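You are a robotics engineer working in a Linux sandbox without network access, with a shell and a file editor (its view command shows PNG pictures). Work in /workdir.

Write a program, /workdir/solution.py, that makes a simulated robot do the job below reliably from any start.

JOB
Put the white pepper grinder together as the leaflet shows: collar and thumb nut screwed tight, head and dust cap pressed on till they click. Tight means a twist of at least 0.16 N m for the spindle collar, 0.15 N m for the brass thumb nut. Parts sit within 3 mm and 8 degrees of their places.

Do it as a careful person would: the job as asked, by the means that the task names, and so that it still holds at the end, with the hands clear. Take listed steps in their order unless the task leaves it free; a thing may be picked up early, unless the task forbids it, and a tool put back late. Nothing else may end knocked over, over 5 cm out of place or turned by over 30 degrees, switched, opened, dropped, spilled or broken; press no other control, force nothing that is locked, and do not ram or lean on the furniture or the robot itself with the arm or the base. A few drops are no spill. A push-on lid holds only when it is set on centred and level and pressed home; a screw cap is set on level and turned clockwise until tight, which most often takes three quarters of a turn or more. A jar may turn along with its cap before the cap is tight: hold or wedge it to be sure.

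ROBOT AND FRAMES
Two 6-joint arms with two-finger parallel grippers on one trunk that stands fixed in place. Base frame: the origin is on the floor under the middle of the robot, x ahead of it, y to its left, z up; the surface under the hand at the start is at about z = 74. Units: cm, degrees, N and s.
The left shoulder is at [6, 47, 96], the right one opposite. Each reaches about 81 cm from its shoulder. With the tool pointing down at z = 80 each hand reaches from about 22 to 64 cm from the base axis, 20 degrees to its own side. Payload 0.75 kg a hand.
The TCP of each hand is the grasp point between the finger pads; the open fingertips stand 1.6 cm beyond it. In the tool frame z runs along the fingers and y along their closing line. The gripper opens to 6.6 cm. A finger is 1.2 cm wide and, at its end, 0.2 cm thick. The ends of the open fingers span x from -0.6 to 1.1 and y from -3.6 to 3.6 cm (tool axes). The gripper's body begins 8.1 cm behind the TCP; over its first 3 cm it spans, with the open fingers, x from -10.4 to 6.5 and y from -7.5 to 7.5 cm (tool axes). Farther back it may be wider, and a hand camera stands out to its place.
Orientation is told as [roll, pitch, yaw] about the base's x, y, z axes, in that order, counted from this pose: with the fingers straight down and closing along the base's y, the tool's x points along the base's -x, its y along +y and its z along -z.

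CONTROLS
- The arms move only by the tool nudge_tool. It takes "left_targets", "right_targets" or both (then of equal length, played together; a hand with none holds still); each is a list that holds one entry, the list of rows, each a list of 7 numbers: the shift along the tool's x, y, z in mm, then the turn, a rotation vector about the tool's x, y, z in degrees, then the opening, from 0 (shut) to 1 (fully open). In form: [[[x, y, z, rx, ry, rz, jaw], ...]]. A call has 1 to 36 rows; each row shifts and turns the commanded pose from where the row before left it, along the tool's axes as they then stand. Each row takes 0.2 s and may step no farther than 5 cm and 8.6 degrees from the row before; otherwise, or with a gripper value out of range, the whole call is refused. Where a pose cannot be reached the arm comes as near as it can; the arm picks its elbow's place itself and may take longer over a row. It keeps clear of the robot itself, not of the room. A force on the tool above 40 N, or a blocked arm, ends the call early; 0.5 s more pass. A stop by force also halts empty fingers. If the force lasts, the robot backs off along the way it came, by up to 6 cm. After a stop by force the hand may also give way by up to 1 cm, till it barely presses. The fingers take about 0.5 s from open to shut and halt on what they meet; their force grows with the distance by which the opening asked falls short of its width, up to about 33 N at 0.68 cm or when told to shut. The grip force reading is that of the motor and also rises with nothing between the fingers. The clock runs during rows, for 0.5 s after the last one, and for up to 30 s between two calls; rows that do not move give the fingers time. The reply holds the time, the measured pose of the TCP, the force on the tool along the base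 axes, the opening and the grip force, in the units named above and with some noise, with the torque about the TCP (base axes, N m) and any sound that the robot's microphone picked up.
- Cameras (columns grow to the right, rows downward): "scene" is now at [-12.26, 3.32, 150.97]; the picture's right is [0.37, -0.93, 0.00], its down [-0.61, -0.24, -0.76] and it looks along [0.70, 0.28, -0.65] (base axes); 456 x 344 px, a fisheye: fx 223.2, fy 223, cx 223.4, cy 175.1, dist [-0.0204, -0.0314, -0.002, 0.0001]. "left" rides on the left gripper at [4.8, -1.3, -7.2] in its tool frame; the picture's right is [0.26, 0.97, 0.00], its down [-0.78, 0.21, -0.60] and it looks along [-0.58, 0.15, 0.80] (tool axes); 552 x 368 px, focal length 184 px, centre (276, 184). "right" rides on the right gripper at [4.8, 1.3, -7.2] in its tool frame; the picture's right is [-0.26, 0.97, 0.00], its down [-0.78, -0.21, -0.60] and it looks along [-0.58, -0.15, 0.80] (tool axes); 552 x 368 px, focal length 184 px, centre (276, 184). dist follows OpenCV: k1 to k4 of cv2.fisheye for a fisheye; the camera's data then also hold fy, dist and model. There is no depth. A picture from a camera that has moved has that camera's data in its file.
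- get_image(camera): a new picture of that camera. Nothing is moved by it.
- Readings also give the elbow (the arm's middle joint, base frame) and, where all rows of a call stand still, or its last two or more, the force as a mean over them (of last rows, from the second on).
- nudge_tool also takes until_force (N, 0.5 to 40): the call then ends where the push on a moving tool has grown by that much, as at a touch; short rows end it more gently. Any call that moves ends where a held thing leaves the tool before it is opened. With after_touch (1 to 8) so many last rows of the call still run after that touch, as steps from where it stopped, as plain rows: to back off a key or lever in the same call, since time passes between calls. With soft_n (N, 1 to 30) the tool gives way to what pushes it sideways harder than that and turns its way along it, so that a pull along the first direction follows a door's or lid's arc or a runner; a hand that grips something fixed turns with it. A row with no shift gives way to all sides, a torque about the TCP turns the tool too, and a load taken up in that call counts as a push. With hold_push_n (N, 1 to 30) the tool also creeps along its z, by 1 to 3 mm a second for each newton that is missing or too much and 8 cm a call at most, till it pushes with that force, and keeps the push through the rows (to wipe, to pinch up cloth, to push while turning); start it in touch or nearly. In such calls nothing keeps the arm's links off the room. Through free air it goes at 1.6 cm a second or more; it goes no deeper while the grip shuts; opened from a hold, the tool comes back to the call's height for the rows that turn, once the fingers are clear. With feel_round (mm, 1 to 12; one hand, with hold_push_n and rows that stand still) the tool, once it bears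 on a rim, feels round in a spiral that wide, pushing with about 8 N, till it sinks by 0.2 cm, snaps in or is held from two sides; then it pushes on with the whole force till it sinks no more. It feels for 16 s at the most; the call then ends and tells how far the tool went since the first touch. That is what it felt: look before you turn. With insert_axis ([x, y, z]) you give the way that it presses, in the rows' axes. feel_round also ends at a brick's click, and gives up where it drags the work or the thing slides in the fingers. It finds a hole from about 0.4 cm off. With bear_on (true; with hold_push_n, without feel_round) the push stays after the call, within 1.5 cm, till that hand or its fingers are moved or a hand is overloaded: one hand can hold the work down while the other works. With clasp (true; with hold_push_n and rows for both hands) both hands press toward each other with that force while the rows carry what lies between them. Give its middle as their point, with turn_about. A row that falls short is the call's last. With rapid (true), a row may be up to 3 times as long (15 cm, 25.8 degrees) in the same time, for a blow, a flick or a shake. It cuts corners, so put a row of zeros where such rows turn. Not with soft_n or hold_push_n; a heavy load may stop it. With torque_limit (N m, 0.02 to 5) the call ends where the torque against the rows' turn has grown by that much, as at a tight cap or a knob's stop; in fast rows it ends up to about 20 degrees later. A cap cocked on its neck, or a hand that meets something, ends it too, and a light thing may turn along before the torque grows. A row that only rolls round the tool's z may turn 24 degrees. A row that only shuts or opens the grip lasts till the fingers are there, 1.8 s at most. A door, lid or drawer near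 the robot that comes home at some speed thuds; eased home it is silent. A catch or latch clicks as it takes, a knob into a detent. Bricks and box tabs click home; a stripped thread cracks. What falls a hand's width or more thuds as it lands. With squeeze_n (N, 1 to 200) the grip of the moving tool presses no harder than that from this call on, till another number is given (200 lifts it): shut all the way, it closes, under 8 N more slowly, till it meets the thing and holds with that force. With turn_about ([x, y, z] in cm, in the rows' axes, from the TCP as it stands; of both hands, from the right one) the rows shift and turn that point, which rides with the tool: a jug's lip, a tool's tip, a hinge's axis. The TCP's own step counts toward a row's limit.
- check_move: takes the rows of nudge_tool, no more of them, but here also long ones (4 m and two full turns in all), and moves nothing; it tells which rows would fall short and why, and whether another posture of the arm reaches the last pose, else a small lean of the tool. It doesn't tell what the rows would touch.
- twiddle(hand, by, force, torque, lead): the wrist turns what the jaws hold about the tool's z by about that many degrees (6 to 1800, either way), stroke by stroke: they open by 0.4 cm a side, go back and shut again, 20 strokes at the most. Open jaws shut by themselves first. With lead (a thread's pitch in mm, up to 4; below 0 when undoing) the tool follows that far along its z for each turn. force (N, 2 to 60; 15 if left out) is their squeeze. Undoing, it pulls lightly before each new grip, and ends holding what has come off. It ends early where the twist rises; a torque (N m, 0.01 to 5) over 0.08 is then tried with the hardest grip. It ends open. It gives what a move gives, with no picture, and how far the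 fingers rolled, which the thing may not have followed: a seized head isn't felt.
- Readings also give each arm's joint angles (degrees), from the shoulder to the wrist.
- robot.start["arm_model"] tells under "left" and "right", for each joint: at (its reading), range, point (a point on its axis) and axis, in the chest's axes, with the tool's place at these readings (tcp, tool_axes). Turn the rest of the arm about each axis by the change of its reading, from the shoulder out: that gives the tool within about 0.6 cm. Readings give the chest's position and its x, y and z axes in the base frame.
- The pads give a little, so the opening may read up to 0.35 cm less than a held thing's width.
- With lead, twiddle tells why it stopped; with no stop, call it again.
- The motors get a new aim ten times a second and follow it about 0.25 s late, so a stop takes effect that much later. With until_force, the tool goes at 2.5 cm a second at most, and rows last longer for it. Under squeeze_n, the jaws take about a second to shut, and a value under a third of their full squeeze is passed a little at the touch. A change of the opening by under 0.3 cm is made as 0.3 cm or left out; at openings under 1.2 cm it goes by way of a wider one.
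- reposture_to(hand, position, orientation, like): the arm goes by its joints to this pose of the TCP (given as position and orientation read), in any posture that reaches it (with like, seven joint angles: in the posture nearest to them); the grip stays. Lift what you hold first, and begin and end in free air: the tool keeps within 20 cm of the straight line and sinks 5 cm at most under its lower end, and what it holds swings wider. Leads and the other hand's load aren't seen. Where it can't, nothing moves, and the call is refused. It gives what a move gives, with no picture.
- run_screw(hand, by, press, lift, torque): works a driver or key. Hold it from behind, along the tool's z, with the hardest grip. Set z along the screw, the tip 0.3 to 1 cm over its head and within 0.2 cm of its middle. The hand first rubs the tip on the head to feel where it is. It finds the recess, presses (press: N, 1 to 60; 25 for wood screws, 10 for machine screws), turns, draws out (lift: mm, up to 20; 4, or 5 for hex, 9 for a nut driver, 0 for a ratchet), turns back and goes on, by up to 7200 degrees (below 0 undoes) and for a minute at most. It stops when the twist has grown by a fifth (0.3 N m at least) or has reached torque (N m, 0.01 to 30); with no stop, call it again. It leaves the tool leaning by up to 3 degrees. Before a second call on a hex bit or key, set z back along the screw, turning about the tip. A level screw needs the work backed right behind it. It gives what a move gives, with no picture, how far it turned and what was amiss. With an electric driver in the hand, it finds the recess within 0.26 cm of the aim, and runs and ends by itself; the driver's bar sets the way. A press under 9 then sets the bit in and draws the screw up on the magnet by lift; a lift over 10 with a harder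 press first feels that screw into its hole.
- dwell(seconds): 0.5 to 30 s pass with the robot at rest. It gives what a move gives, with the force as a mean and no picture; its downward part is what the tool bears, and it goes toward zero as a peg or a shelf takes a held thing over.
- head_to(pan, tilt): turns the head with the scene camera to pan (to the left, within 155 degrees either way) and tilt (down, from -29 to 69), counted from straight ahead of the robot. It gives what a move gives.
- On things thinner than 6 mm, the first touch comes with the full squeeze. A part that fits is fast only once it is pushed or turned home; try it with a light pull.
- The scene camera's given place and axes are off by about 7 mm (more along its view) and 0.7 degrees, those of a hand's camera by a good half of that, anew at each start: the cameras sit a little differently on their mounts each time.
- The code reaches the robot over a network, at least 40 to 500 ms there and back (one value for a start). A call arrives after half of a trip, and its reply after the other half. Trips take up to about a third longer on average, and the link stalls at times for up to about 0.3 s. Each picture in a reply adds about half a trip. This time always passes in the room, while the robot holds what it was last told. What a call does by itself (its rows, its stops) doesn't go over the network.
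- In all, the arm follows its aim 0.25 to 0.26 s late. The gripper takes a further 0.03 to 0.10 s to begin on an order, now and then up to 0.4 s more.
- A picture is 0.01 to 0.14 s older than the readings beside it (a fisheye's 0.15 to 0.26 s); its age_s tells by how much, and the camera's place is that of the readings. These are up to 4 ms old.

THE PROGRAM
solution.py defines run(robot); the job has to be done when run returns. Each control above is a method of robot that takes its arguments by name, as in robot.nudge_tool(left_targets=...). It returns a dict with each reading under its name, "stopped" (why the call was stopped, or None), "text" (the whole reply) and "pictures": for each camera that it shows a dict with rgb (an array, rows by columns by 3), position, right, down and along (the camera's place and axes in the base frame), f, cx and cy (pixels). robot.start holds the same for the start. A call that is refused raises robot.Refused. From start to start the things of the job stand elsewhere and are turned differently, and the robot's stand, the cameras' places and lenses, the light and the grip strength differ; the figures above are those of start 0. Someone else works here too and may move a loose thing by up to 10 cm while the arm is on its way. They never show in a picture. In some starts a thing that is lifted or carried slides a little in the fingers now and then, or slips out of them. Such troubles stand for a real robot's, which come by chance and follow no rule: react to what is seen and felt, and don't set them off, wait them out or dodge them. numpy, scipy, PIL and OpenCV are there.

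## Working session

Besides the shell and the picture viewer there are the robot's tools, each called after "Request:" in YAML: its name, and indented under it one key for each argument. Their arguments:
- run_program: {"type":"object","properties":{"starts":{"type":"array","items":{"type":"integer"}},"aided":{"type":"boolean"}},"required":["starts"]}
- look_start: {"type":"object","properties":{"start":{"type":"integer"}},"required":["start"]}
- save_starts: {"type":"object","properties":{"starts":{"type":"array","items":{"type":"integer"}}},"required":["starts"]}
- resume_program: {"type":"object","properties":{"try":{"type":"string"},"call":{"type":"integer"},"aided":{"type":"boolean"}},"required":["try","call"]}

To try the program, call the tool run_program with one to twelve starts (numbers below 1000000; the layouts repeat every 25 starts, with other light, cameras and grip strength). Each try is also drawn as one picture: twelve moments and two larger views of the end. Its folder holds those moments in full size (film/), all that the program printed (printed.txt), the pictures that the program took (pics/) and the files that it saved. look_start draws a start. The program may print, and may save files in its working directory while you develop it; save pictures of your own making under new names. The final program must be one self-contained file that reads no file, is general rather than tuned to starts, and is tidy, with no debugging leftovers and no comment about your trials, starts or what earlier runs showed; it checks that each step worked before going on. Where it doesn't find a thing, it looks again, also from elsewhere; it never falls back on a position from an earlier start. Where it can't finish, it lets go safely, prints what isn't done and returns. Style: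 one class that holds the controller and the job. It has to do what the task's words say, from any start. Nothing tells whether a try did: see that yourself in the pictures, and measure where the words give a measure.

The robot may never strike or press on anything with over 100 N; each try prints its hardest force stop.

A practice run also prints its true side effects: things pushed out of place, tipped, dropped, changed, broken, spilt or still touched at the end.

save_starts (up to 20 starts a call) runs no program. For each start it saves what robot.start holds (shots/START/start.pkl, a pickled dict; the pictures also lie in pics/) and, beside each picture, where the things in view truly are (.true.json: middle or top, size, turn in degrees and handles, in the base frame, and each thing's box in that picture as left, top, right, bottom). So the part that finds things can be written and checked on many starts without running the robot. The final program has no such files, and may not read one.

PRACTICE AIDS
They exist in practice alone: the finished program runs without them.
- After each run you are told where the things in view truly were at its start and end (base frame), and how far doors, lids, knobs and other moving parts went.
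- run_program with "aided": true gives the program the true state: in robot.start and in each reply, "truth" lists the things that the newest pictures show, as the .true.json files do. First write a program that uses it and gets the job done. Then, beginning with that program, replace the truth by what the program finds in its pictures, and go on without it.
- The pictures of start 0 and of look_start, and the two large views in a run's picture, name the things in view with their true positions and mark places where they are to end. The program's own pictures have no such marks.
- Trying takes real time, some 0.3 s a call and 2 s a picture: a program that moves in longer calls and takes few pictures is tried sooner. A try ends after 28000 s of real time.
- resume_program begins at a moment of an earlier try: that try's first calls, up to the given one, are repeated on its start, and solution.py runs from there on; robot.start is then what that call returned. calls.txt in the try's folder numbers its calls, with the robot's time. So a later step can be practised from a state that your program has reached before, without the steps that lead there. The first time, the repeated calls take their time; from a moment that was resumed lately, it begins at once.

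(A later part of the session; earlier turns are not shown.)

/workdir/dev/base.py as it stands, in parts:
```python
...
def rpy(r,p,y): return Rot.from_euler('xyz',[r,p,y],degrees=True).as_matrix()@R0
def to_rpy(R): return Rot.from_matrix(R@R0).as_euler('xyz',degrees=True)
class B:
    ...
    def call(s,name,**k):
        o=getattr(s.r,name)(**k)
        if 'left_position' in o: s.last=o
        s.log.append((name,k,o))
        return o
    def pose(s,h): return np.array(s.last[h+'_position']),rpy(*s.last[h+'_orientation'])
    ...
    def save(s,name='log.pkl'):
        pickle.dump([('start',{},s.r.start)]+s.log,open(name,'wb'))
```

Request:
run_program:
  starts: [0]
  aided: true

```text
start 0: the program ran to its end; ended at 38 s after 27 calls; force stops 0; side effects: none; picture: runs/003_start0/film.png
truly, at the start (base frame, cm): white pepper jar middle [47.6, -5.7, 78.8], turned 24.0 degrees; cone burr middle [61.8, 24.7, 75.2], turned 74.0 degrees; ring burr middle [59.4, 16.5, 75.5], turned 74.0 degrees; spindle collar middle [51.8, 18.7, 77.7], turned 74.0 degrees; grinder head middle [54.3, -23.6, 76.2], turned 105.0 degrees; brass thumb nut middle [60.3, -30.8, 75.1], turned 105.0 degrees; dust cap middle [62.5, -21.4, 75.9], turned 105.0 degrees; purple tray middle [59.2, -26.4, 74.7], turned -75.0 degrees; teal tray middle [56.7, 21.4, 74.7], turned -106.0 degrees
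truly, at the end (base frame, cm): white pepper jar middle [47.6, -5.7, 78.8], turned 24.0 degrees; coil spring middle [54.1, 26.9, 74.9], turned 74.0 degrees; cone burr middle [61.8, 24.7, 75.2], turned 74.0 degrees; ring burr middle [57.0, 22.8, 76.1], turned 93.0 degrees; spindle collar middle [51.8, 18.7, 77.7], turned 74.0 degrees; grinder head middle [54.3, -23.6, 76.2], turned 105.0 degrees; brass thumb nut middle [60.3, -30.8, 75.1], turned 105.0 degrees; dust cap middle [62.5, -21.4, 75.9], turned 105.0 degrees; teal tray middle [56.7, 21.5, 74.7], turned -106.0 degrees; purple tray middle [59.2, -26.4, 74.7], turned -75.0 degrees; leaflet middle [83.0, -1.5, 87.3], turned -90.0 degrees
.32, -0.07]
right_grip_width: 6.6
right_grip_force: 0.1
right_joint angles: [44.3, 28.7, 0.0, 63.3, -17.8, 71.0, 47.5]
right_elbow: [20.01, -33.3, 119.5]
right joints allow a turn about the tool's z of: [120.0, -220.0]
chest position: [0.01, 0.01, 96.01]
chest axes: [[1.0, 0.0, 0.0], [0.0, 1.0, 0.0], [0.0, 0.0, 1.0]]
head pan, tilt: [21.5, 40.8]
taken dict_keys(['stopped', 'text', 'taken', 'truth', 'pictures'])
right go [ 60  -8 100] [ -0. -35.  10.] err [-0.12  0.12  0.25] [-0.   0.1  0.2] F [0.7, 3.3, 5.0] T [-0.23, 0.24, -0.08] w 6.6 0.1 stop None t 4.8 []
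right go [ 63 -14  97] [ -0. -35.  10.] err [-0.11  0.16 -2.48] [-1.   2.  -0.1] F [24.3, 16.7, 0.8] T [-0.25, 0.25, -0.1] w 6.6 0.0 stop None t 7.0 []
right go [63 -2 97] [ -0. -35.  10.] err [-0.02 -7.29  0.14] [ 0.6  0.1 -0.1] F [-9.0, -8.3, -0.3] T [0.24, -0.2, 0.08] w 6.6 0.0 stop None t 9.2 []
right go [63 -8 90] [ -0. -35.  10.] err [-0.46 -7.16 -2.41] [-1.   2.2  0.1] F [19.9, 14.1, -2.3] T [-0.1, 0.27, -0.08] w 6.6 0.1 stop None t 11.7 []
right go [ 50 -12 100] [0. 0. 0.] err [-0.02 -7.12 -2.06] [-1.3  1.5  0.4] F [0.2, 0.9, -6.9] T [0.04, -0.28, 0.05] w 6.6 0.1 stop None t 14.7 []
right go [47.6 -5.7 89. ] [0. 0. 0.] err [ 0.05 -7.35  0.72] [ 0.3 -0.7  0.1] F [2.8, 0.5, 5.4] T [-0.23, 0.3, 0.02] w 6.6 0.0 stop None t 16.8 []
right go [ 54.3 -23.6  90. ] [0. 0. 0.] err [-0.33 -7.19 -1.75] [-0.2  1.8  0. ] F [14.5, 6.3, -1.9] T [-0.07, -0.04, 0.02] w 6.6 0.0 stop None t 20.1 []
right go [ 54.3 -23.6  81. ] [0. 0. 0.] err [ 0.1  -7.06  0.65] [ 0.6 -0.4 -0.1] F [3.4, 1.1, 4.7] T [-0.21, 0.27, 0.0] w 6.6 0.1 stop None t 21.9 []
right go [ 61 -26  81] [0. 0. 0.] err [-0.27 -6.98  0.15] [ 0.6 -0.1  0. ] F [-19.6, -5.0, 0.9] T [-0.02, -0.28, 0.0] w 6.6 0.0 stop None t 24.2 []
left go [51.8 18.7 86. ] [0. 0. 0.] err [-0.27 -0.16  0.27] [-0.1  0.2 -0.2] F [-10.9, 5.6, 1.5] T [0.24, 0.21, -0.03] w 6.6 0.0 stop None t 28.3 []
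left go [59.4 16.5 86. ] [0. 0. 0.] err [-1.91  0.26  0.25] [-0.4 -0.1  0.2] F [-15.8, 8.7, 0.1] T [-0.09, -0.28, 0.03] w 6.6 0.0 stop None t 30.7 []
left go [61 18 80] [0. 0. 0.] err [-2.1   0.36  0.29] [-0.2  0.2  0.2] F [-17.6, 9.3, 1.9] T [0.2, 0.24, 0.03] w 6.6 0.0 stop None t 32.2 []
left go [61.8 24.7 79. ] [0. 0. 0.] err [-2.29 -0.03 -1.03] [-0.4  1.   0.1] F [25.3, -11.5, 1.9] T [-0.16, 0.29, 0.06] w 6.6 0.2 stop None t 34.4 []
left go [54.1 26.9 79. ] [0. 0. 0.] err [-2.15  0.61 -1.62] [0.1 1.7 0.2] F [18.2, -7.2, -5.9] T [0.09, 0.25, -0.05] w 6.6 0.0 stop None t 36.7 []
```

```bash
cd /workdir/runs/003_start0; ls . pics film; cat printed.txt | head -50; cat calls.txt | cut -c1-400
```

```text
.:
calls.txt
film
film.png
log.pkl
pics
printed.txt
solution.py

film:
00_0s.png
01_5s.png
02_5s.png
03_12s.png
04_17s.png
05_17s.png
06_22s.png
07_22s.png
08_28s.png
09_34s.png
10_34s.png
11_38s.png

pics:
000_left.json
000_left.png
000_right.json
000_right.png
000_scene.json
000_scene.png
002_right.json
002_right.png
004_right.json
004_right.png
007_right.json
007_right.png
009_right.json
009_right.png
012_right.json
012_right.png
016_right.json
016_right.png
020_right.json
020_right.png
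022_right.json
022_right.png
025_left.json
025_left.png
028_left.json
028_left.png
031_left.json
031_left.png
033_left.json
033_left.png
[{'name': 'white pepper jar', 'centre': [47.6, -5.7, 78.8], 'size': [5.0, 5.0, 9.7], 'yaw': 24.0, 'tilt': 0, 'foot_top_z': [74.0, 83.7]}, {'name': 'cone burr', 'centre': [61.8, 24.7, 75.2], 'size': [2.2, 2.2, 1.6], 'yaw': 74.0, 'tilt': 0, 'foot_top_z': [74.4, 76.0]}, {'name': 'ring burr', 'centre': [59.4, 16.5, 75.5], 'size': [3.5, 3.5, 2.2], 'yaw': 74.0, 'tilt': 0, 'foot_top_z': [74.4, 76.6]}, {'name': 'spindle collar', 'centre': [51.8, 18.7, 77.7], 'size': [5.0, 5.0, 6.7], 'yaw': 74.0, 'tilt': 0, 'foot_top_z': [74.4, 81.1]}, {'name': 'grinder head', 'centre': [54.3, -23.6, 76.2], 'size': [5.0, 5.0, 3.6], 'yaw': 105.0, 'tilt': 0, 'foot_top_z': [74.4, 78.0]}, {'name': 'brass thumb nut', 'centre': [60.3, -30.8, 75.1], 'size': [2.4, 2.4, 1.5], 'yaw': 105.0, 'tilt': 0, 'foot_top_z': [74.4, 75.9]}, {'name': 'dust cap', 'centre': [62.5, -21.4, 75.9], 'size': [5.2, 5.2, 3.1], 'yaw': 105.0, 'tilt': 0, 'foot_top_z': [74.4, 77.5]}, {'name': 'purple tray', 'centre': [59.2, -26.4, 74.7], 'size': [20.0, 20.0, 1.4], 'yaw': -75.0, 'tilt': 0, 'foot_top_z': [74.0, 75.4]}, {'name': 'teal tray', 'centre': [56.7, 21.4, 74.7], 'size': [20.0, 20.0, 1.4], 'yaw': -106.0, 'tilt': 0, 'foot_top_z': [74.0, 75.4]}]
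['Refused', 'start']
right go [ 50 -12 100] [  0. -25.   0.] err [-0.26 -0.4   0.24] [-0.1  0.6  0.1] F [-13.1, -12.1, -2.8] T [-0.16, 0.32, -0.07] w 6.6 0.1 stop None t 2.0 []
time: 2.0
left_position: [32.33, 14.63, 104.34]
left_orientation: [0.6, 0.2, -0.1]
left_force: [-1.1, 2.2, -1.0]
left_torque: [-0.15, -0.05, -0.04]
left_grip_width: 6.6
left_grip_force: 0.0
left_joint angles: [51.0, 11.8, 0.0, 77.9, -0.2, 91.0, 50.9]
left_elbow: [13.5, 37.7, 124.2]
right_position: [49.74, -12.4, 100.24]
right_orientation: [-0.1, -24.4, 0.1]
right_force: [-13.1, -12.1, -2.8]
right_torque: [-0.16, 0.32, -0.07]
right_grip_width: 6.6
right_grip_force: 0.1
right_joint angles: [44.3, 28.7, 0.0, 63.3, -17.8, 71.0, 47.5]
right_elbow: [20.01, -33.3, 119.5]
right joints allow a turn about the tool's z of: [120.0, -220.0]
chest position: [0.01, 0.01, 96.01]
chest axes: [[1.0, 0.0, 0.0], [0.0, 1.0, 0.0], [0.0, 0.0, 1.0]]
head pan, tilt: [21.5, 40.8]
taken dict_keys(['stopped', 'text', 'taken', 'truth', 'pictures'])
right go [ 60  -8 100] [ -0. -35.  10.] err [-0.12  0.12  0.25] [-0.   0.1  0.2] F [0.7, 3.3, 5.0] T [-0.23, 0.24, -0.08] w 6.6 0.1 stop None t 4.8 []
right go [ 63 -14  97] [ -0. -35.  10.] err [-0.11  0.16 -2.48] [-1.   2.  -0.1] F [24.3, 16.7, 0.8] T [-0.25, 0.25, -0.1] w 6.6 0.0 stop None t 7.0 []
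right go [63 -2 97] [ -0. -35.  10.] err [-0.02 -7.29  0.14] [ 0.6  0.1 -0.1] F [-9.0, -8.3, -0.3] T [0.24, -0.2, 0.08] w 6.6 0.0 stop None t 9.2 []
right go [63 -8 90] [ -0. -35.  10.] err [-0.46 -7.16 -2.41] [-1.   2.2  0.1] F [19.9, 14.1, -2.3] T [-0.1, 0.27, -0.08] w 6.6 0.1 stop None t 11.7 []
right go [ 50 -12 100] [0. 0. 0.] err [-0.02 -7.12 -2.06] [-1.3  1.5  0.4] F [0.2, 0.9, -6.9] T [0.04, -0.28, 0.05] w 6.6 0.1 stop None t 14.7 []
right go [47.6 -5.7 89. ] [0. 0. 0.] err [ 0.05 -7.35  0.72] [ 0.3 -0.7  0.1] F [2.8, 0.5, 5.4] T [-0.23, 0.3, 0.02] w 6.6 0.0 stop None t 16.8 []
right go [ 54.3 -23.6  90. ] [0. 0. 0.] err [-0.33 -7.19 -1.75] [-0.2  1.8  0. ] F [14.5, 6.3, -1.9] T [-0.07, -0.04, 0.02] w 6.6 0.0 stop None t 20.1 []
right go [ 54.3 -23.6  81. ] [0. 0. 0.] err [ 0.1  -7.06  0.65] [ 0.6 -0.4 -0.1] F [3.4, 1.1, 4.7] T [-0.21, 0.27, 0.0] w 6.6 0.1 stop None t 21.9 []
right go [ 61 -26  81] [0. 0. 0.] err [-0.27 -6.98  0.15] [ 0.6 -0.1  0. ] F [-19.6, -5.0, 0.9] T [-0.02, -0.28, 0.0] w 6.6 0.0 stop None t 24.2 []
left go [51.8 18.7 86. ] [0. 0. 0.] err [-0.27 -0.16  0.27] [-0.1  0.2 -0.2] F [-10.9, 5.6, 1.5] T [0.24, 0.21, -0.03] w 6.6 0.0 stop None t 28.3 []
left go [59.4 16.5 86. ] [0. 0. 0.] err [-1.91  0.26  0.25] [-0.4 -0.1  0.2] F [-15.8, 8.7, 0.1] T [-0.09, -0.28, 0.03] w 6.6 0.0 stop None t 30.7 []
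left go [61 18 80] [0. 0. 0.] err [-2.1   0.36  0.29] [-0.2  0.2  0.2] F [-17.6, 9.3, 1.9] T [0.2, 0.24, 0.03] w 6.6 0.0 stop None t 32.2 []
left go [61.8 24.7 79. ] [0. 0. 0.] err [-2.29 -0.03 -1.03] [-0.4  1.   0.1] F [25.3, -11.5, 1.9] T [-0.16, 0.29, 0.06] w 6.6 0.2 stop None t 34.4 []
left go [54.1 26.9 79. ] [0. 0. 0.] err [-2.15  0.61 -1.62] [0.1 1.7 0.2] F [18.2, -7.2, -5.9] T [0.09, 0.25, -0.05] w 6.6 0.0 stop None t 36.7 []
1 2.0 s nudge_tool
2 2.4 s get_image
3 4.8 s nudge_tool
4 5.3 s get_image
5 7.0 s nudge_tool
6 7.4 s get_image
7 9.2 s nudge_tool
8 9.7 s get_image
9 11.7 s nudge_tool
10 12.1 s get_image
11 14.7 s nudge_tool
12 16.8 s nudge_tool
13 17.4 s get_image
14 20.1 s nudge_tool
15 21.9 s nudge_tool
16 22.4 s get_image
17 24.2 s nudge_tool
18 24.8 s get_image
19 28.3 s nudge_tool
20 28.7 s get_image
21 30.7 s nudge_tool
22 32.2 s nudge_tool
23 32.6 s get_image
24 34.4 s nudge_tool
25 34.8 s get_image
26 36.7 s nudge_tool
27 37.1 s get_image
```

View /workdir/runs/003_start0/film.png

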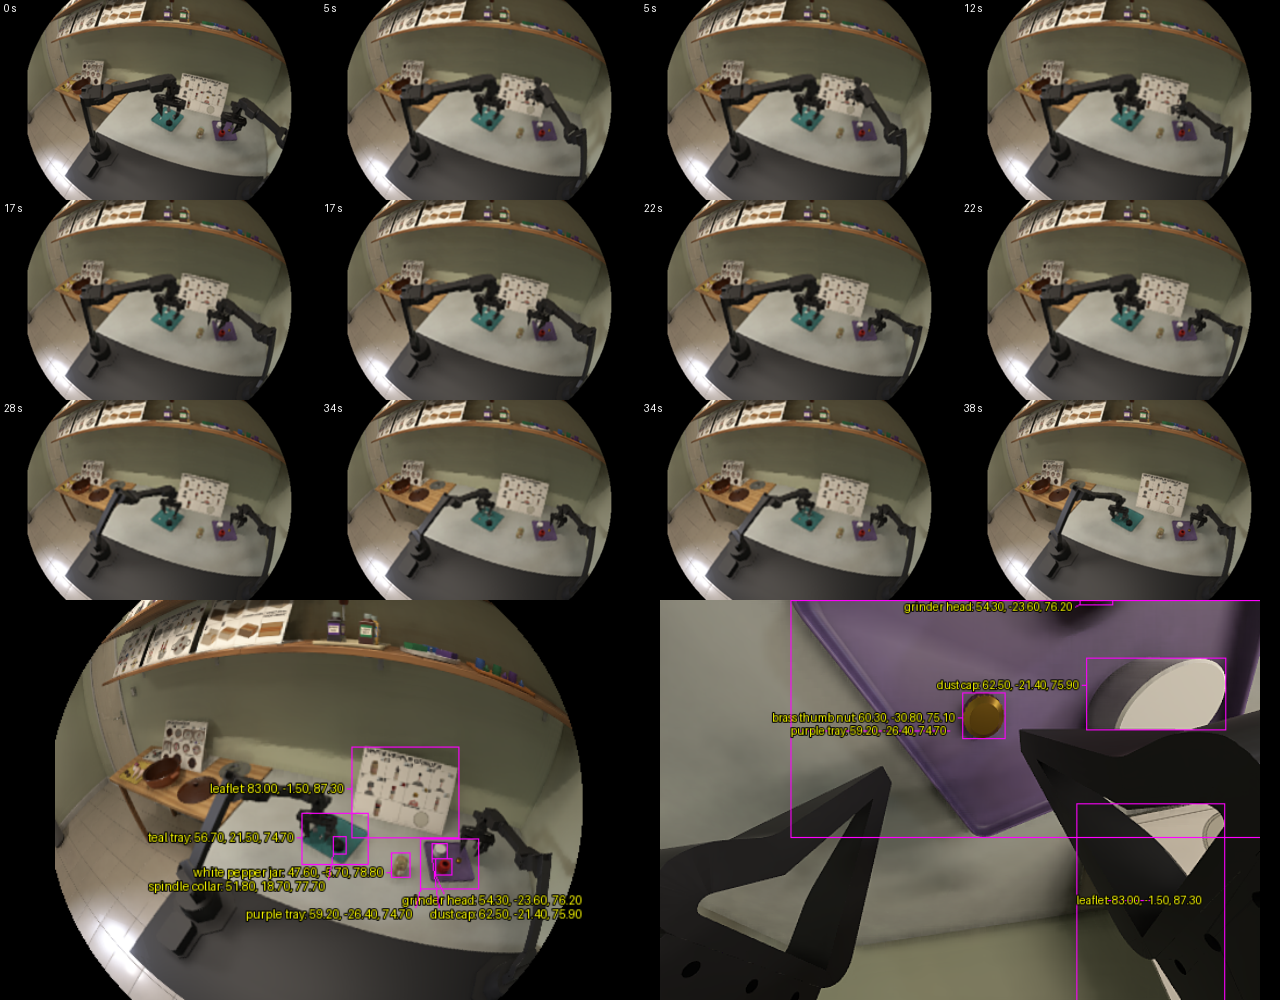

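```bash
cd /workdir/runs/003_start0/pics; python3 -c "
import cv2,numpy as np
ims=[cv2.resize(cv2.imread(f'{n}_right.png')[::-1,::-1],None,fx=1.7,fy=1.7,interpolation=cv2.INTER_CUBIC) for n in ['002','004','007','012']]
cv2.imwrite('/tmp/m.png',np.vstack([np.hstack(ims[i*2:i*2+2]) for i in range(2)]))
"
```

```text
(no output)
```

View /tmp/m.png

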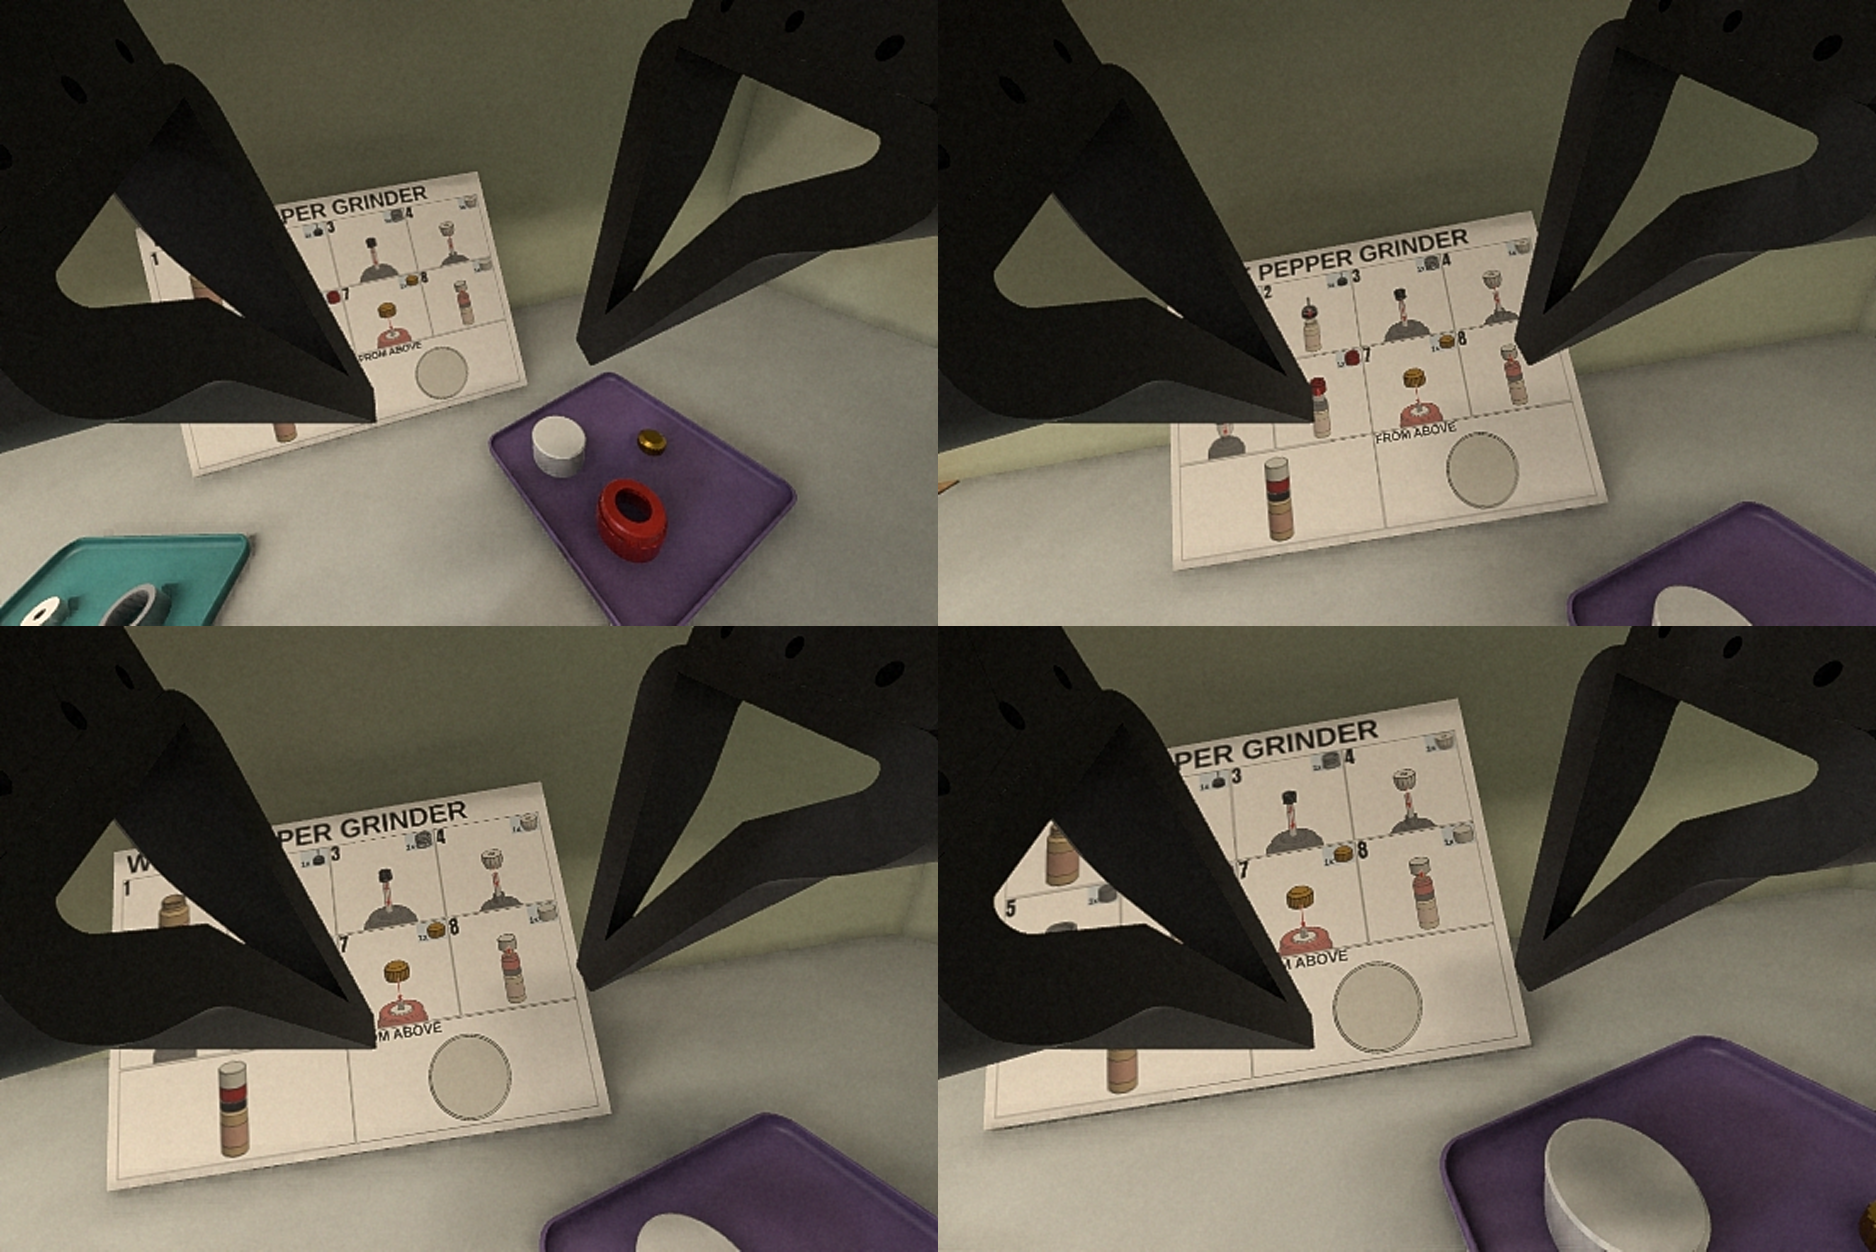

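```bash
cd /workdir/runs/003_start0/pics; python3 -c "
import cv2,numpy as np
ims=[cv2.resize(cv2.imread(f'{n}.png')[::-1,::-1],None,fx=1.7,fy=1.7,interpolation=cv2.INTER_CUBIC) for n in ['016_right','025_left','028_left','031_left']]
cv2.imwrite('/tmp/m.png',np.vstack([np.hstack(ims[i*2:i*2+2]) for i in range(2)]))
"
```

```text
(no output)
```

View /tmp/m.png

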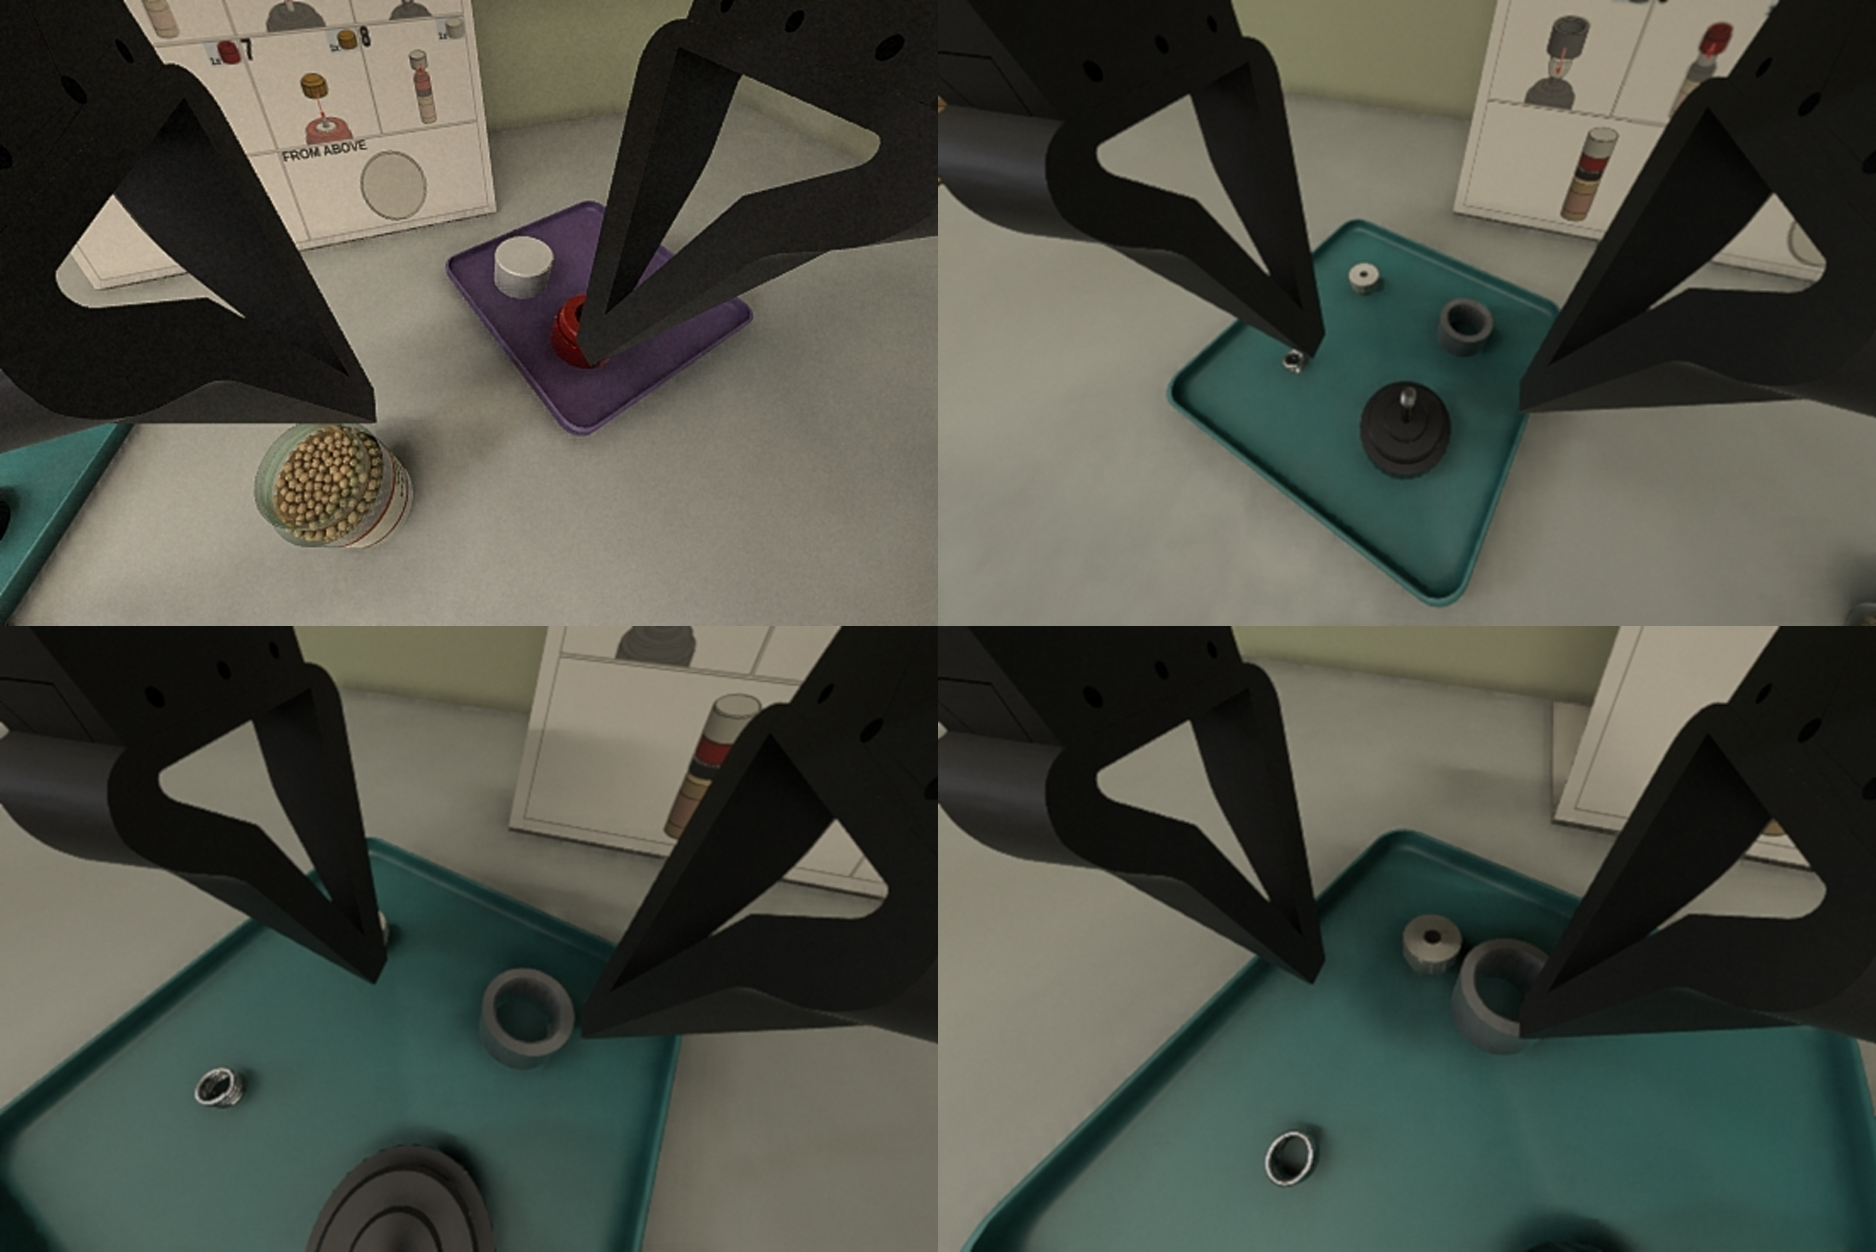

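```bash
cd /workdir; cat >> dev/base.py <<'EOF'
class Arm:
    J=[0,1,3,4,5,6]
    def __init__(s,start,h):
        m=start['arm_model'][h]; c=np.array(start['chest position']); A=np.array(start['chest axes']).T
        s.at=np.array(m['at'])[s.J]; s.rng=np.array(m['range'])[s.J]
        s.pt=np.array(m['point'])[s.J]@A.T+c; ax=np.array(m['axis'])[s.J]@A.T; s.ax=ax/np.linalg.norm(ax,axis=1)[:,None]
        s.tcp=A@np.array(m['tcp'])+c; s.R=Rot.from_matrix(A@np.array(m['tool_axes']).T).as_matrix()
    def fk(s,q):
        R=np.eye(3);t=np.zeros(3);ax=[];pt=[]
        for a,p,d in zip(s.ax,s.pt,np.radians(q-s.at)):
            ax.append(R@a);pt.append(R@p+t)
            Q=Rot.from_rotvec(a*d).as_matrix()
            t=R@(p-Q@p)+t;R=R@Q
        P=R@s.tcp+t; ax=np.array(ax);pt=np.array(pt)
        return P,R@s.R,np.vstack([np.cross(ax,P-pt).T,ax.T])
    def ik(s,p,R,q):
        q=np.array(q,float)
        for i in range(60):
            P,Q,J=s.fk(q)
            e=np.r_[p-P,20*Rot.from_matrix(R@Q.T).as_rotvec()]
            if np.linalg.norm(e)<1e-3: break
            J=J.copy();J[3:]*=20
            d=np.linalg.solve(J.T@J+0.5*np.eye(6),J.T@e)
            d*=min(1,0.3/np.abs(d).max())
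            q=np.clip(q+np.degrees(d),s.rng[:,0],s.rng[:,1])
        return q,np.linalg.norm(e)
EOF
cat > dev/t1.py <<'EOF'
exec(open('/workdir/dev/base.py').read())
np.set_printoptions(precision=2,suppress=True,linewidth=200)
L=pickle.load(open('/workdir/runs/003_start0/log.pkl','rb'))
st=L[0][2]
A={h:Arm(st,h) for h in ('left','right')}
for n,k,o in L[1:]:
    if n!='nudge_tool':continue
    h='left' if 'left_targets' in k else 'right'
    q=np.array(o[h+'_joint angles'])[Arm.J]
    P,R,J=A[h].fk(q)
    tau=J.T@np.r_[np.array(o[h+'_force'])/100,o[h+'_torque']]
    print(h,q,P-o[h+'_position'],to_rpy(R)-o[h+'_orientation'],tau)
pic=st['pictures']['scene']
import cv2
def ray(p,u,v):
    K=np.array([[p['f'],0,p['cx']],[0,p['fy'],p['cy']],[0,0,1]])
    x=cv2.fisheye.undistortPoints(np.array([[[u,v]]],float),K,p['dist'])[0,0]
    return p['right']*x[0]+p['down']*x[1]+p['along']
for u,v in [(120,228),(200,262),(300,292),(405,304),(180,162),(410,215)]:
    d=ray(pic,u,v);print(u,v,pic['position']+d*(74-pic['position'][2])/d[2])
EOF
python3 dev/t1.py; python3 -c "
import cv2
im=cv2.imread('/workdir/runs/003_start0/film/04_17s.png');print(im.shape)
im=cv2.imread('/workdir/shots/4/pics/000_scene.png')
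cv2.imwrite('/tmp/m.png',cv2.resize(im[10:200,60:456],None,fx=4,fy=4,interpolation=cv2.INTER_CUBIC))"
```

```text
right [ 44.3  28.7  63.3 -17.8  71.   47.5] [ 0.02  0.03 -0.02] [-0.03  0.01 -0.01] [-0.83  1.14  4.77  0.4   3.89 -0.  ]
right [ 41.   52.   24.8 -17.8  73.1  31.4] [ 0.02 -0.01  0.  ] [ 0.04 -0.   -0.06] [ 1.42 -2.87 -1.88  0.09 -0.65 -0.04]
right [ 34.3  46.8  44.9 -15.8  59.2  28.8] [ 0.01 -0.01 -0.01] [-0.09  0.05  0.01] [ 1.35 -0.62 -5.19 -0.12 -4.86 -0.03]
right [ 37.9  59.7  15.7 -15.9  73.4  28.5] [-0.01 -0.01  0.05] [-0.03  0.04 -0.07] [-1.26 -0.25  0.89 -0.25  1.83  0.05]
right [ 33.3  46.7  58.4 -17.8  45.9  32.1] [-0.    0.05  0.04] [ 0.08 -0.05 -0.03] [ 1.55 -0.27 -4.83  0.02 -3.76  0.04]
right [32.5 37.  50.2 -0.3 94.9 32. ] [-0.01  0.   -0.05] [-0.07  0.08  0.01] [ 0.39  3.35  1.64  0.02 -0.44 -0.04]
right [39.3 40.4 59.7 -0.2 79.2 39.2] [0.01 0.05 0.04] [-0.01 -0.01 -0.01] [-0.72 -2.68 -1.86 -0.27 -0.13 -0.02]
right [18.5 36.2 70.3  0.4 75.4 18.3] [ 0.02 -0.01 -0.03] [-0.03  0.08  0.04] [ 0.7  -0.28 -3.97  0.19 -3.17 -0.02]
right [18.5 40.5 75.9  0.5 63.  18.3] [ 0.02  0.02 -0.01] [ 0.01 -0.07  0.03] [-0.02 -2.59 -2.14 -0.1  -0.4   0.  ]
right [14.2 53.1 52.6  0.6 74.1 14. ] [0.03 0.04 0.02] [ 0.01  0.   -0.01] [ 0.02  2.23  5.15 -0.1   3.77 -0.  ]
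left [31.9 42.7 62.2  0.3 75.2 31.7] [0.01 0.02 0.06] [-0.1  -0.01  0.13] [ 0.58  0.68  3.25  0.1   2.75 -0.03]
left [30.3 65.7 18.1  0.3 96.  30.5] [ 0.01  0.05 -0.06] [0.04 0.03 0.02] [0.26 1.42 2.7  0.03 3.32 0.03]
left [28.3 69.8 21.1  0.3 89.2 28.5] [0.05 0.03 0.04] [-0.02 -0.02  0.05] [ 0.08  2.28  3.81 -0.03  4.28  0.03]
left [22.4 61.2 42.9  0.8 76.7 22.2] [ 0.01 -0.   -0.01] [-0.02 -0.02 -0.06] [ 0.44 -5.91 -7.92  0.48 -5.34  0.06]
left [22.8 44.  78.4  0.7 59.2 22.5] [-0.01 -0.03  0.03] [-0.03 -0.05 -0.08] [-0.2  -0.43 -5.32 -0.07 -3.68 -0.05]
120 228 [19.8  65.89 74.  ]
200 262 [20.51 25.75 74.  ]
300 292 [ 20.53 -13.58  74.  ]
405 304 [ 19.82 -68.78  74.  ]
180 162 [72.32 63.44 74.  ]
410 215 [ 77.41 -78.52  74.  ]
(400, 640, 3)
```

View /tmp/m.png

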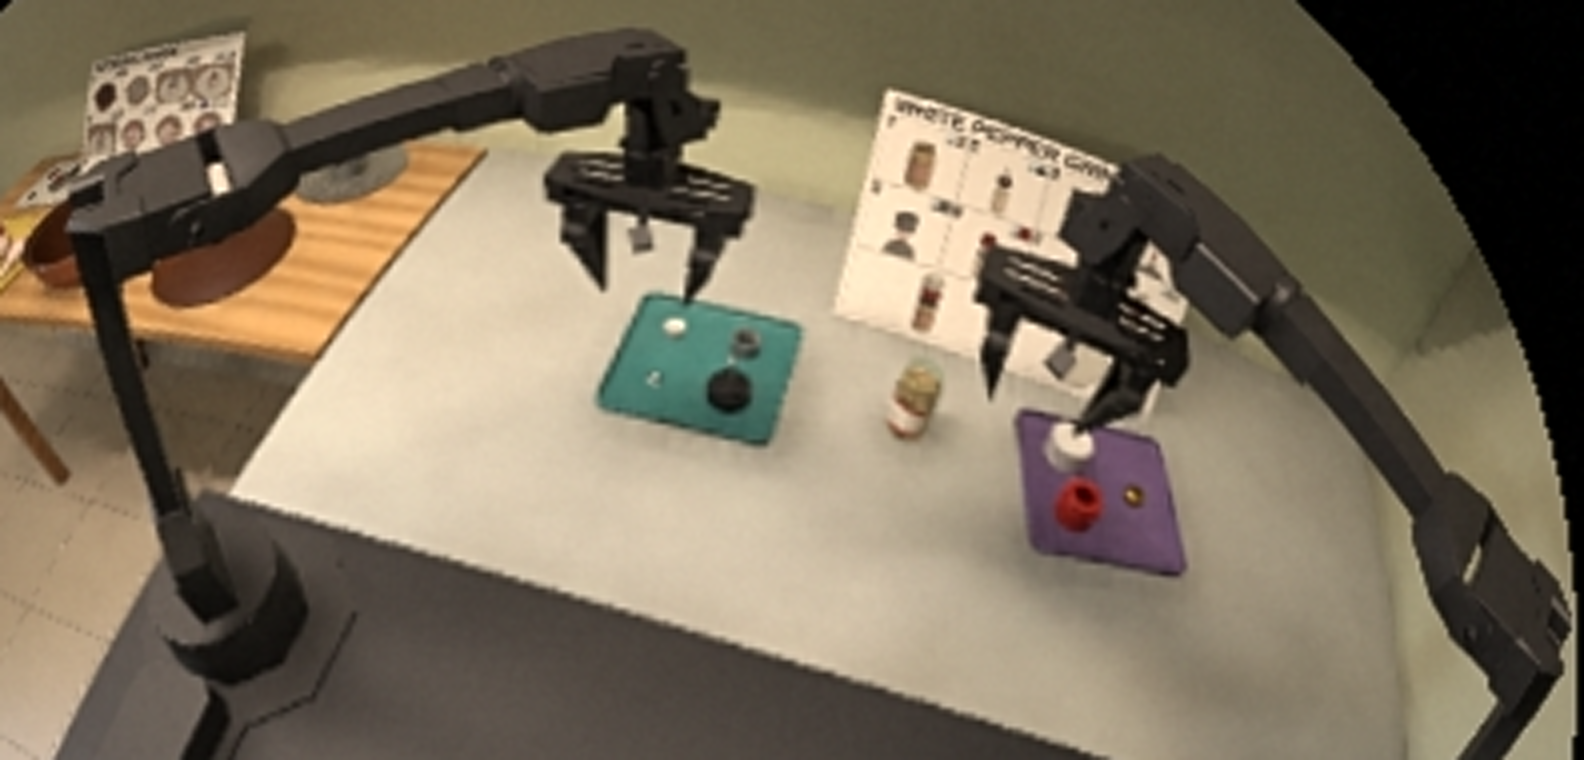

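```bash
cd /workdir; cat > dev/e2.py <<'EOF'
def run(robot):
    b=B(robot)
    np.set_printoptions(precision=2,suppress=True,linewidth=200)
    A={h:Arm(robot.start,h) for h in ('left','right')}
    def q(h): return np.array(b.last[h+'_joint angles'])[Arm.J]
    def rep(h,tag=''):
        p,R=b.cmd[h]; qc,e=A[h].ik(p,R,q(h)); pp,RR=b.pose(h)
        print('   ',tag,'err',pp-p,'dq',q(h)-qc,'qc',qc,'F',b.last[h+'_force'],b.last['time'])
    def go(h,p,R,pic=False,**k):
        qc,e=A[h].ik(np.array(p,float),R,q(h))
        if e>0.01: print('unreachable',p,e); return
        b.go(h,p,R,**k); rep(h)
        if pic: b.call('get_image',camera=h)
    def dw(h,t=0.5):
        b.call('dwell',seconds=t); rep(h,'dwell')
    h='right'
    go('left',[30,35,100],rpy(0,0,0))
    go(h,[45,-25,95],rpy(0,0,0)); dw(h);dw(h);dw(h,3)
    go(h,[45,-25,85],rpy(0,0,0)); dw(h);dw(h,2)
    go(h,[45,-25,95],rpy(0,0,0)); dw(h);dw(h,2)
    for i in range(6): go(h,[45,-25,95+.3*(i+1)],rpy(0,0,0))
    for i in range(12): go(h,[45,-25,96.8-.3*(i+1)],rpy(0,0,0))
    for i in range(6): go(h,[45,-25+.3*(i+1),93.2],rpy(0,0,0))
    for i in range(6): go(h,[45,-23.2-.3*(i+1),93.2],rpy(0,0,0))
    go(h,[55,-15,103],rpy(0,-70,20),True)
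    go(h,[68,-12,103],rpy(0,-75,20),True)
    go(h,[72,-10,104],rpy(0,-75,20),True)
    go(h,[72,-10,98],rpy(0,-75,20),True)
    go(h,[72,-10,91],rpy(0,-70,20),True)
    go(h,[72,-4,96],rpy(0,-75,25),True)
    go(h,[55,-25,103],rpy(0,-50,0))
    go(h,[35,-30,100],rpy(0,0,0))
    h='left'
    go(h,[55,15,103],rpy(0,-70,-20),True)
    go(h,[72,12,104],rpy(0,-75,-20),True)
    go(h,[72,10,98],rpy(0,-75,-20),True)
    go(h,[72,10,91],rpy(0,-70,-20),True)
    go(h,[72,4,103],rpy(0,-75,-25),True)
    go(h,[72,4,96],rpy(0,-75,-25),True)
    b.save()
EOF
cat dev/base.py dev/e2.py > solution.py
```

```text
(no output)
```

Request:
run_program:
  starts: [0]
  aided: true

```text
start 0: the program ran to its end; ended at 94 s after 65 calls; force stops 1, the hardest at 40 N; side effects: none; picture: runs/004_start0/film.png
truly, at the start (base frame, cm): white pepper jar middle [47.6, -5.7, 78.8], turned 24.0 degrees; cone burr middle [61.8, 24.7, 75.2], turned 74.0 degrees; ring burr middle [59.4, 16.5, 75.5], turned 74.0 degrees; spindle collar middle [51.8, 18.7, 77.7], turned 74.0 degrees; grinder head middle [54.3, -23.6, 76.2], turned 105.0 degrees; brass thumb nut middle [60.3, -30.8, 75.1], turned 105.0 degrees; dust cap middle [62.5, -21.4, 75.9], turned 105.0 degrees; purple tray middle [59.2, -26.4, 74.7], turned -75.0 degrees; teal tray middle [56.7, 21.4, 74.7], turned -106.0 degrees
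truly, at the end (base frame, cm): white pepper jar middle [47.6, -5.7, 78.8], turned 24.0 degrees; spindle collar middle [51.8, 18.7, 77.7], turned 74.0 degrees; grinder head middle [54.3, -23.6, 76.2], turned 105.0 degrees; brass thumb nut middle [60.3, -30.8, 75.1], turned 105.0 degrees; dust cap middle [62.5, -21.4, 75.9], turned 105.0 degrees; purple tray middle [59.2, -26.4, 74.7], turned -75.0 degrees; leaflet middle [83.0, -1.5, 87.3], turned -90.0 degrees; teal tray middle [56.7, 21.4, 74.7], turned -106.0 degrees
2  0.1 -0.1] F [-9.8, -12.5, 6.0] T [0.11, -0.23, 0.22] w 6.6 0.1 stop None t 74.0 []
     err [ 0.1  -0.14  0.18] dq [-0.09  0.12 -0.79  1.91  0.65 -2.1 ] qc [ 35.69  65.58  27.89 -41.61  15.65  43.3 ] F [-9.8, -12.5, 6.0] 74.0
right go [ 55 -25 103] [  0. -50.   0.] err [ 13.74  16.89 -14.66] [  2.1 -13.5  19.9] F [-7.2, -5.3, 1.3] T [-0.19, 0.04, -0.23] w 6.6 0.1 stop stopped in row 4 (right hand): the force on the tool passed its limit at 40 N (the readings are from after the stop); the commanded pose is now the measured one t 76.4 []
     err [ 13.74  16.89 -14.66] dq [  2.47  45.6  -41.8  -20.2  -21.42   9.76] qc [ 33.13  10.8   95.7  -43.9   37.12  60.24] F [-7.2, -5.3, 1.3] 76.4
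right go [ 35 -30 100] [0. 0. 0.] err [ 17.97  11.03 -20.18] [  2.2 -13.6  20.4] F [12.5, 7.9, -6.4] T [0.12, -0.29, -0.01] w 6.6 0.0 stop None t 79.1 []
     err [ 17.97  11.03 -20.18] dq [  1.53  44.58 -25.94  -4.12 -31.88 -16.42] qc [ 30.37  -3.18 105.34   0.02  77.88  30.32] F [12.5, 7.9, -6.4] 79.1
left go [ 55  15 103] [ -0. -70. -20.] err [-0.26  0.39 -0.27] [-0.3  1.1  0.5] F [-9.9, 8.9, 1.6] T [-0.07, 0.21, -0.25] w 6.6 0.0 stop None t 82.7 []
     err [-0.26  0.39 -0.27] dq [-0.2  -0.55  0.78  1.94 -0.24 -0.99] qc [  39.2    15.35  101.42 -106.84   18.84  114.49] F [-9.9, 8.9, 1.6] 82.7
left go [ 72  12 104] [ -0. -75. -20.] err [-0.18 -0.01 -0.39] [0.2 0.9 0.1] F [-14.7, 12.2, 2.8] T [0.06, -0.05, -0.01] w 6.6 0.1 stop None t 85.8 []
     err [-0.18 -0.01 -0.39] dq [ 0.11 -0.08  0.34  1.44  0.54 -1.16] qc [ 30.69  46.38  49.76 -48.84  13.76  50.76] F [-14.7, 12.2, 2.8] 85.8
left go [72 10 98] [ -0. -75. -20.] err [0.1  0.32 0.03] [-0.5  0.7  0.4] F [-4.6, 3.0, 4.7] T [0.08, 0.05, 0.34] w 6.6 0.1 stop None t 88.2 []
     err [0.1  0.32 0.03] dq [-0.22 -0.18  0.02  2.8   0.14 -2.11] qc [ 32.42  52.38  49.98 -76.    12.36  78.91] F [-4.6, 3.0, 4.7] 88.2
left go [72 10 91] [ -0. -70. -20.] err [-0.05  0.11 -0.41] [0.1 0.7 0.2] F [-11.3, 7.8, 9.0] T [0.17, -0.01, 0.32] w 6.6 0.0 stop None t 90.5 []
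     err [-0.05  0.11 -0.41] dq [-0.01  0.19 -0.06  2.48  0.26 -2.1 ] qc [ 32.31  58.01  49.46 -75.58  11.94  79.5 ] F [-11.3, 7.8, 9.0] 90.5
unreachable [72, 4, 103] 0.42052527037355025
left go [72  4 96] [  0. -75. -25.] err [ 0.05  0.15 -0.46] [0.2 0.6 0.3] F [-11.4, 14.7, 7.4] T [-0.13, -0.2, -0.19] w 6.6 0.1 stop None t 93.0 []
     err [ 0.05  0.15 -0.46] dq [-0.09  0.39 -0.32  0.42  0.51 -0.21] qc [ 35.69  65.61  27.82 -41.52  15.69  43.21] F [-11.4, 14.7, 7.4] 93.0
```

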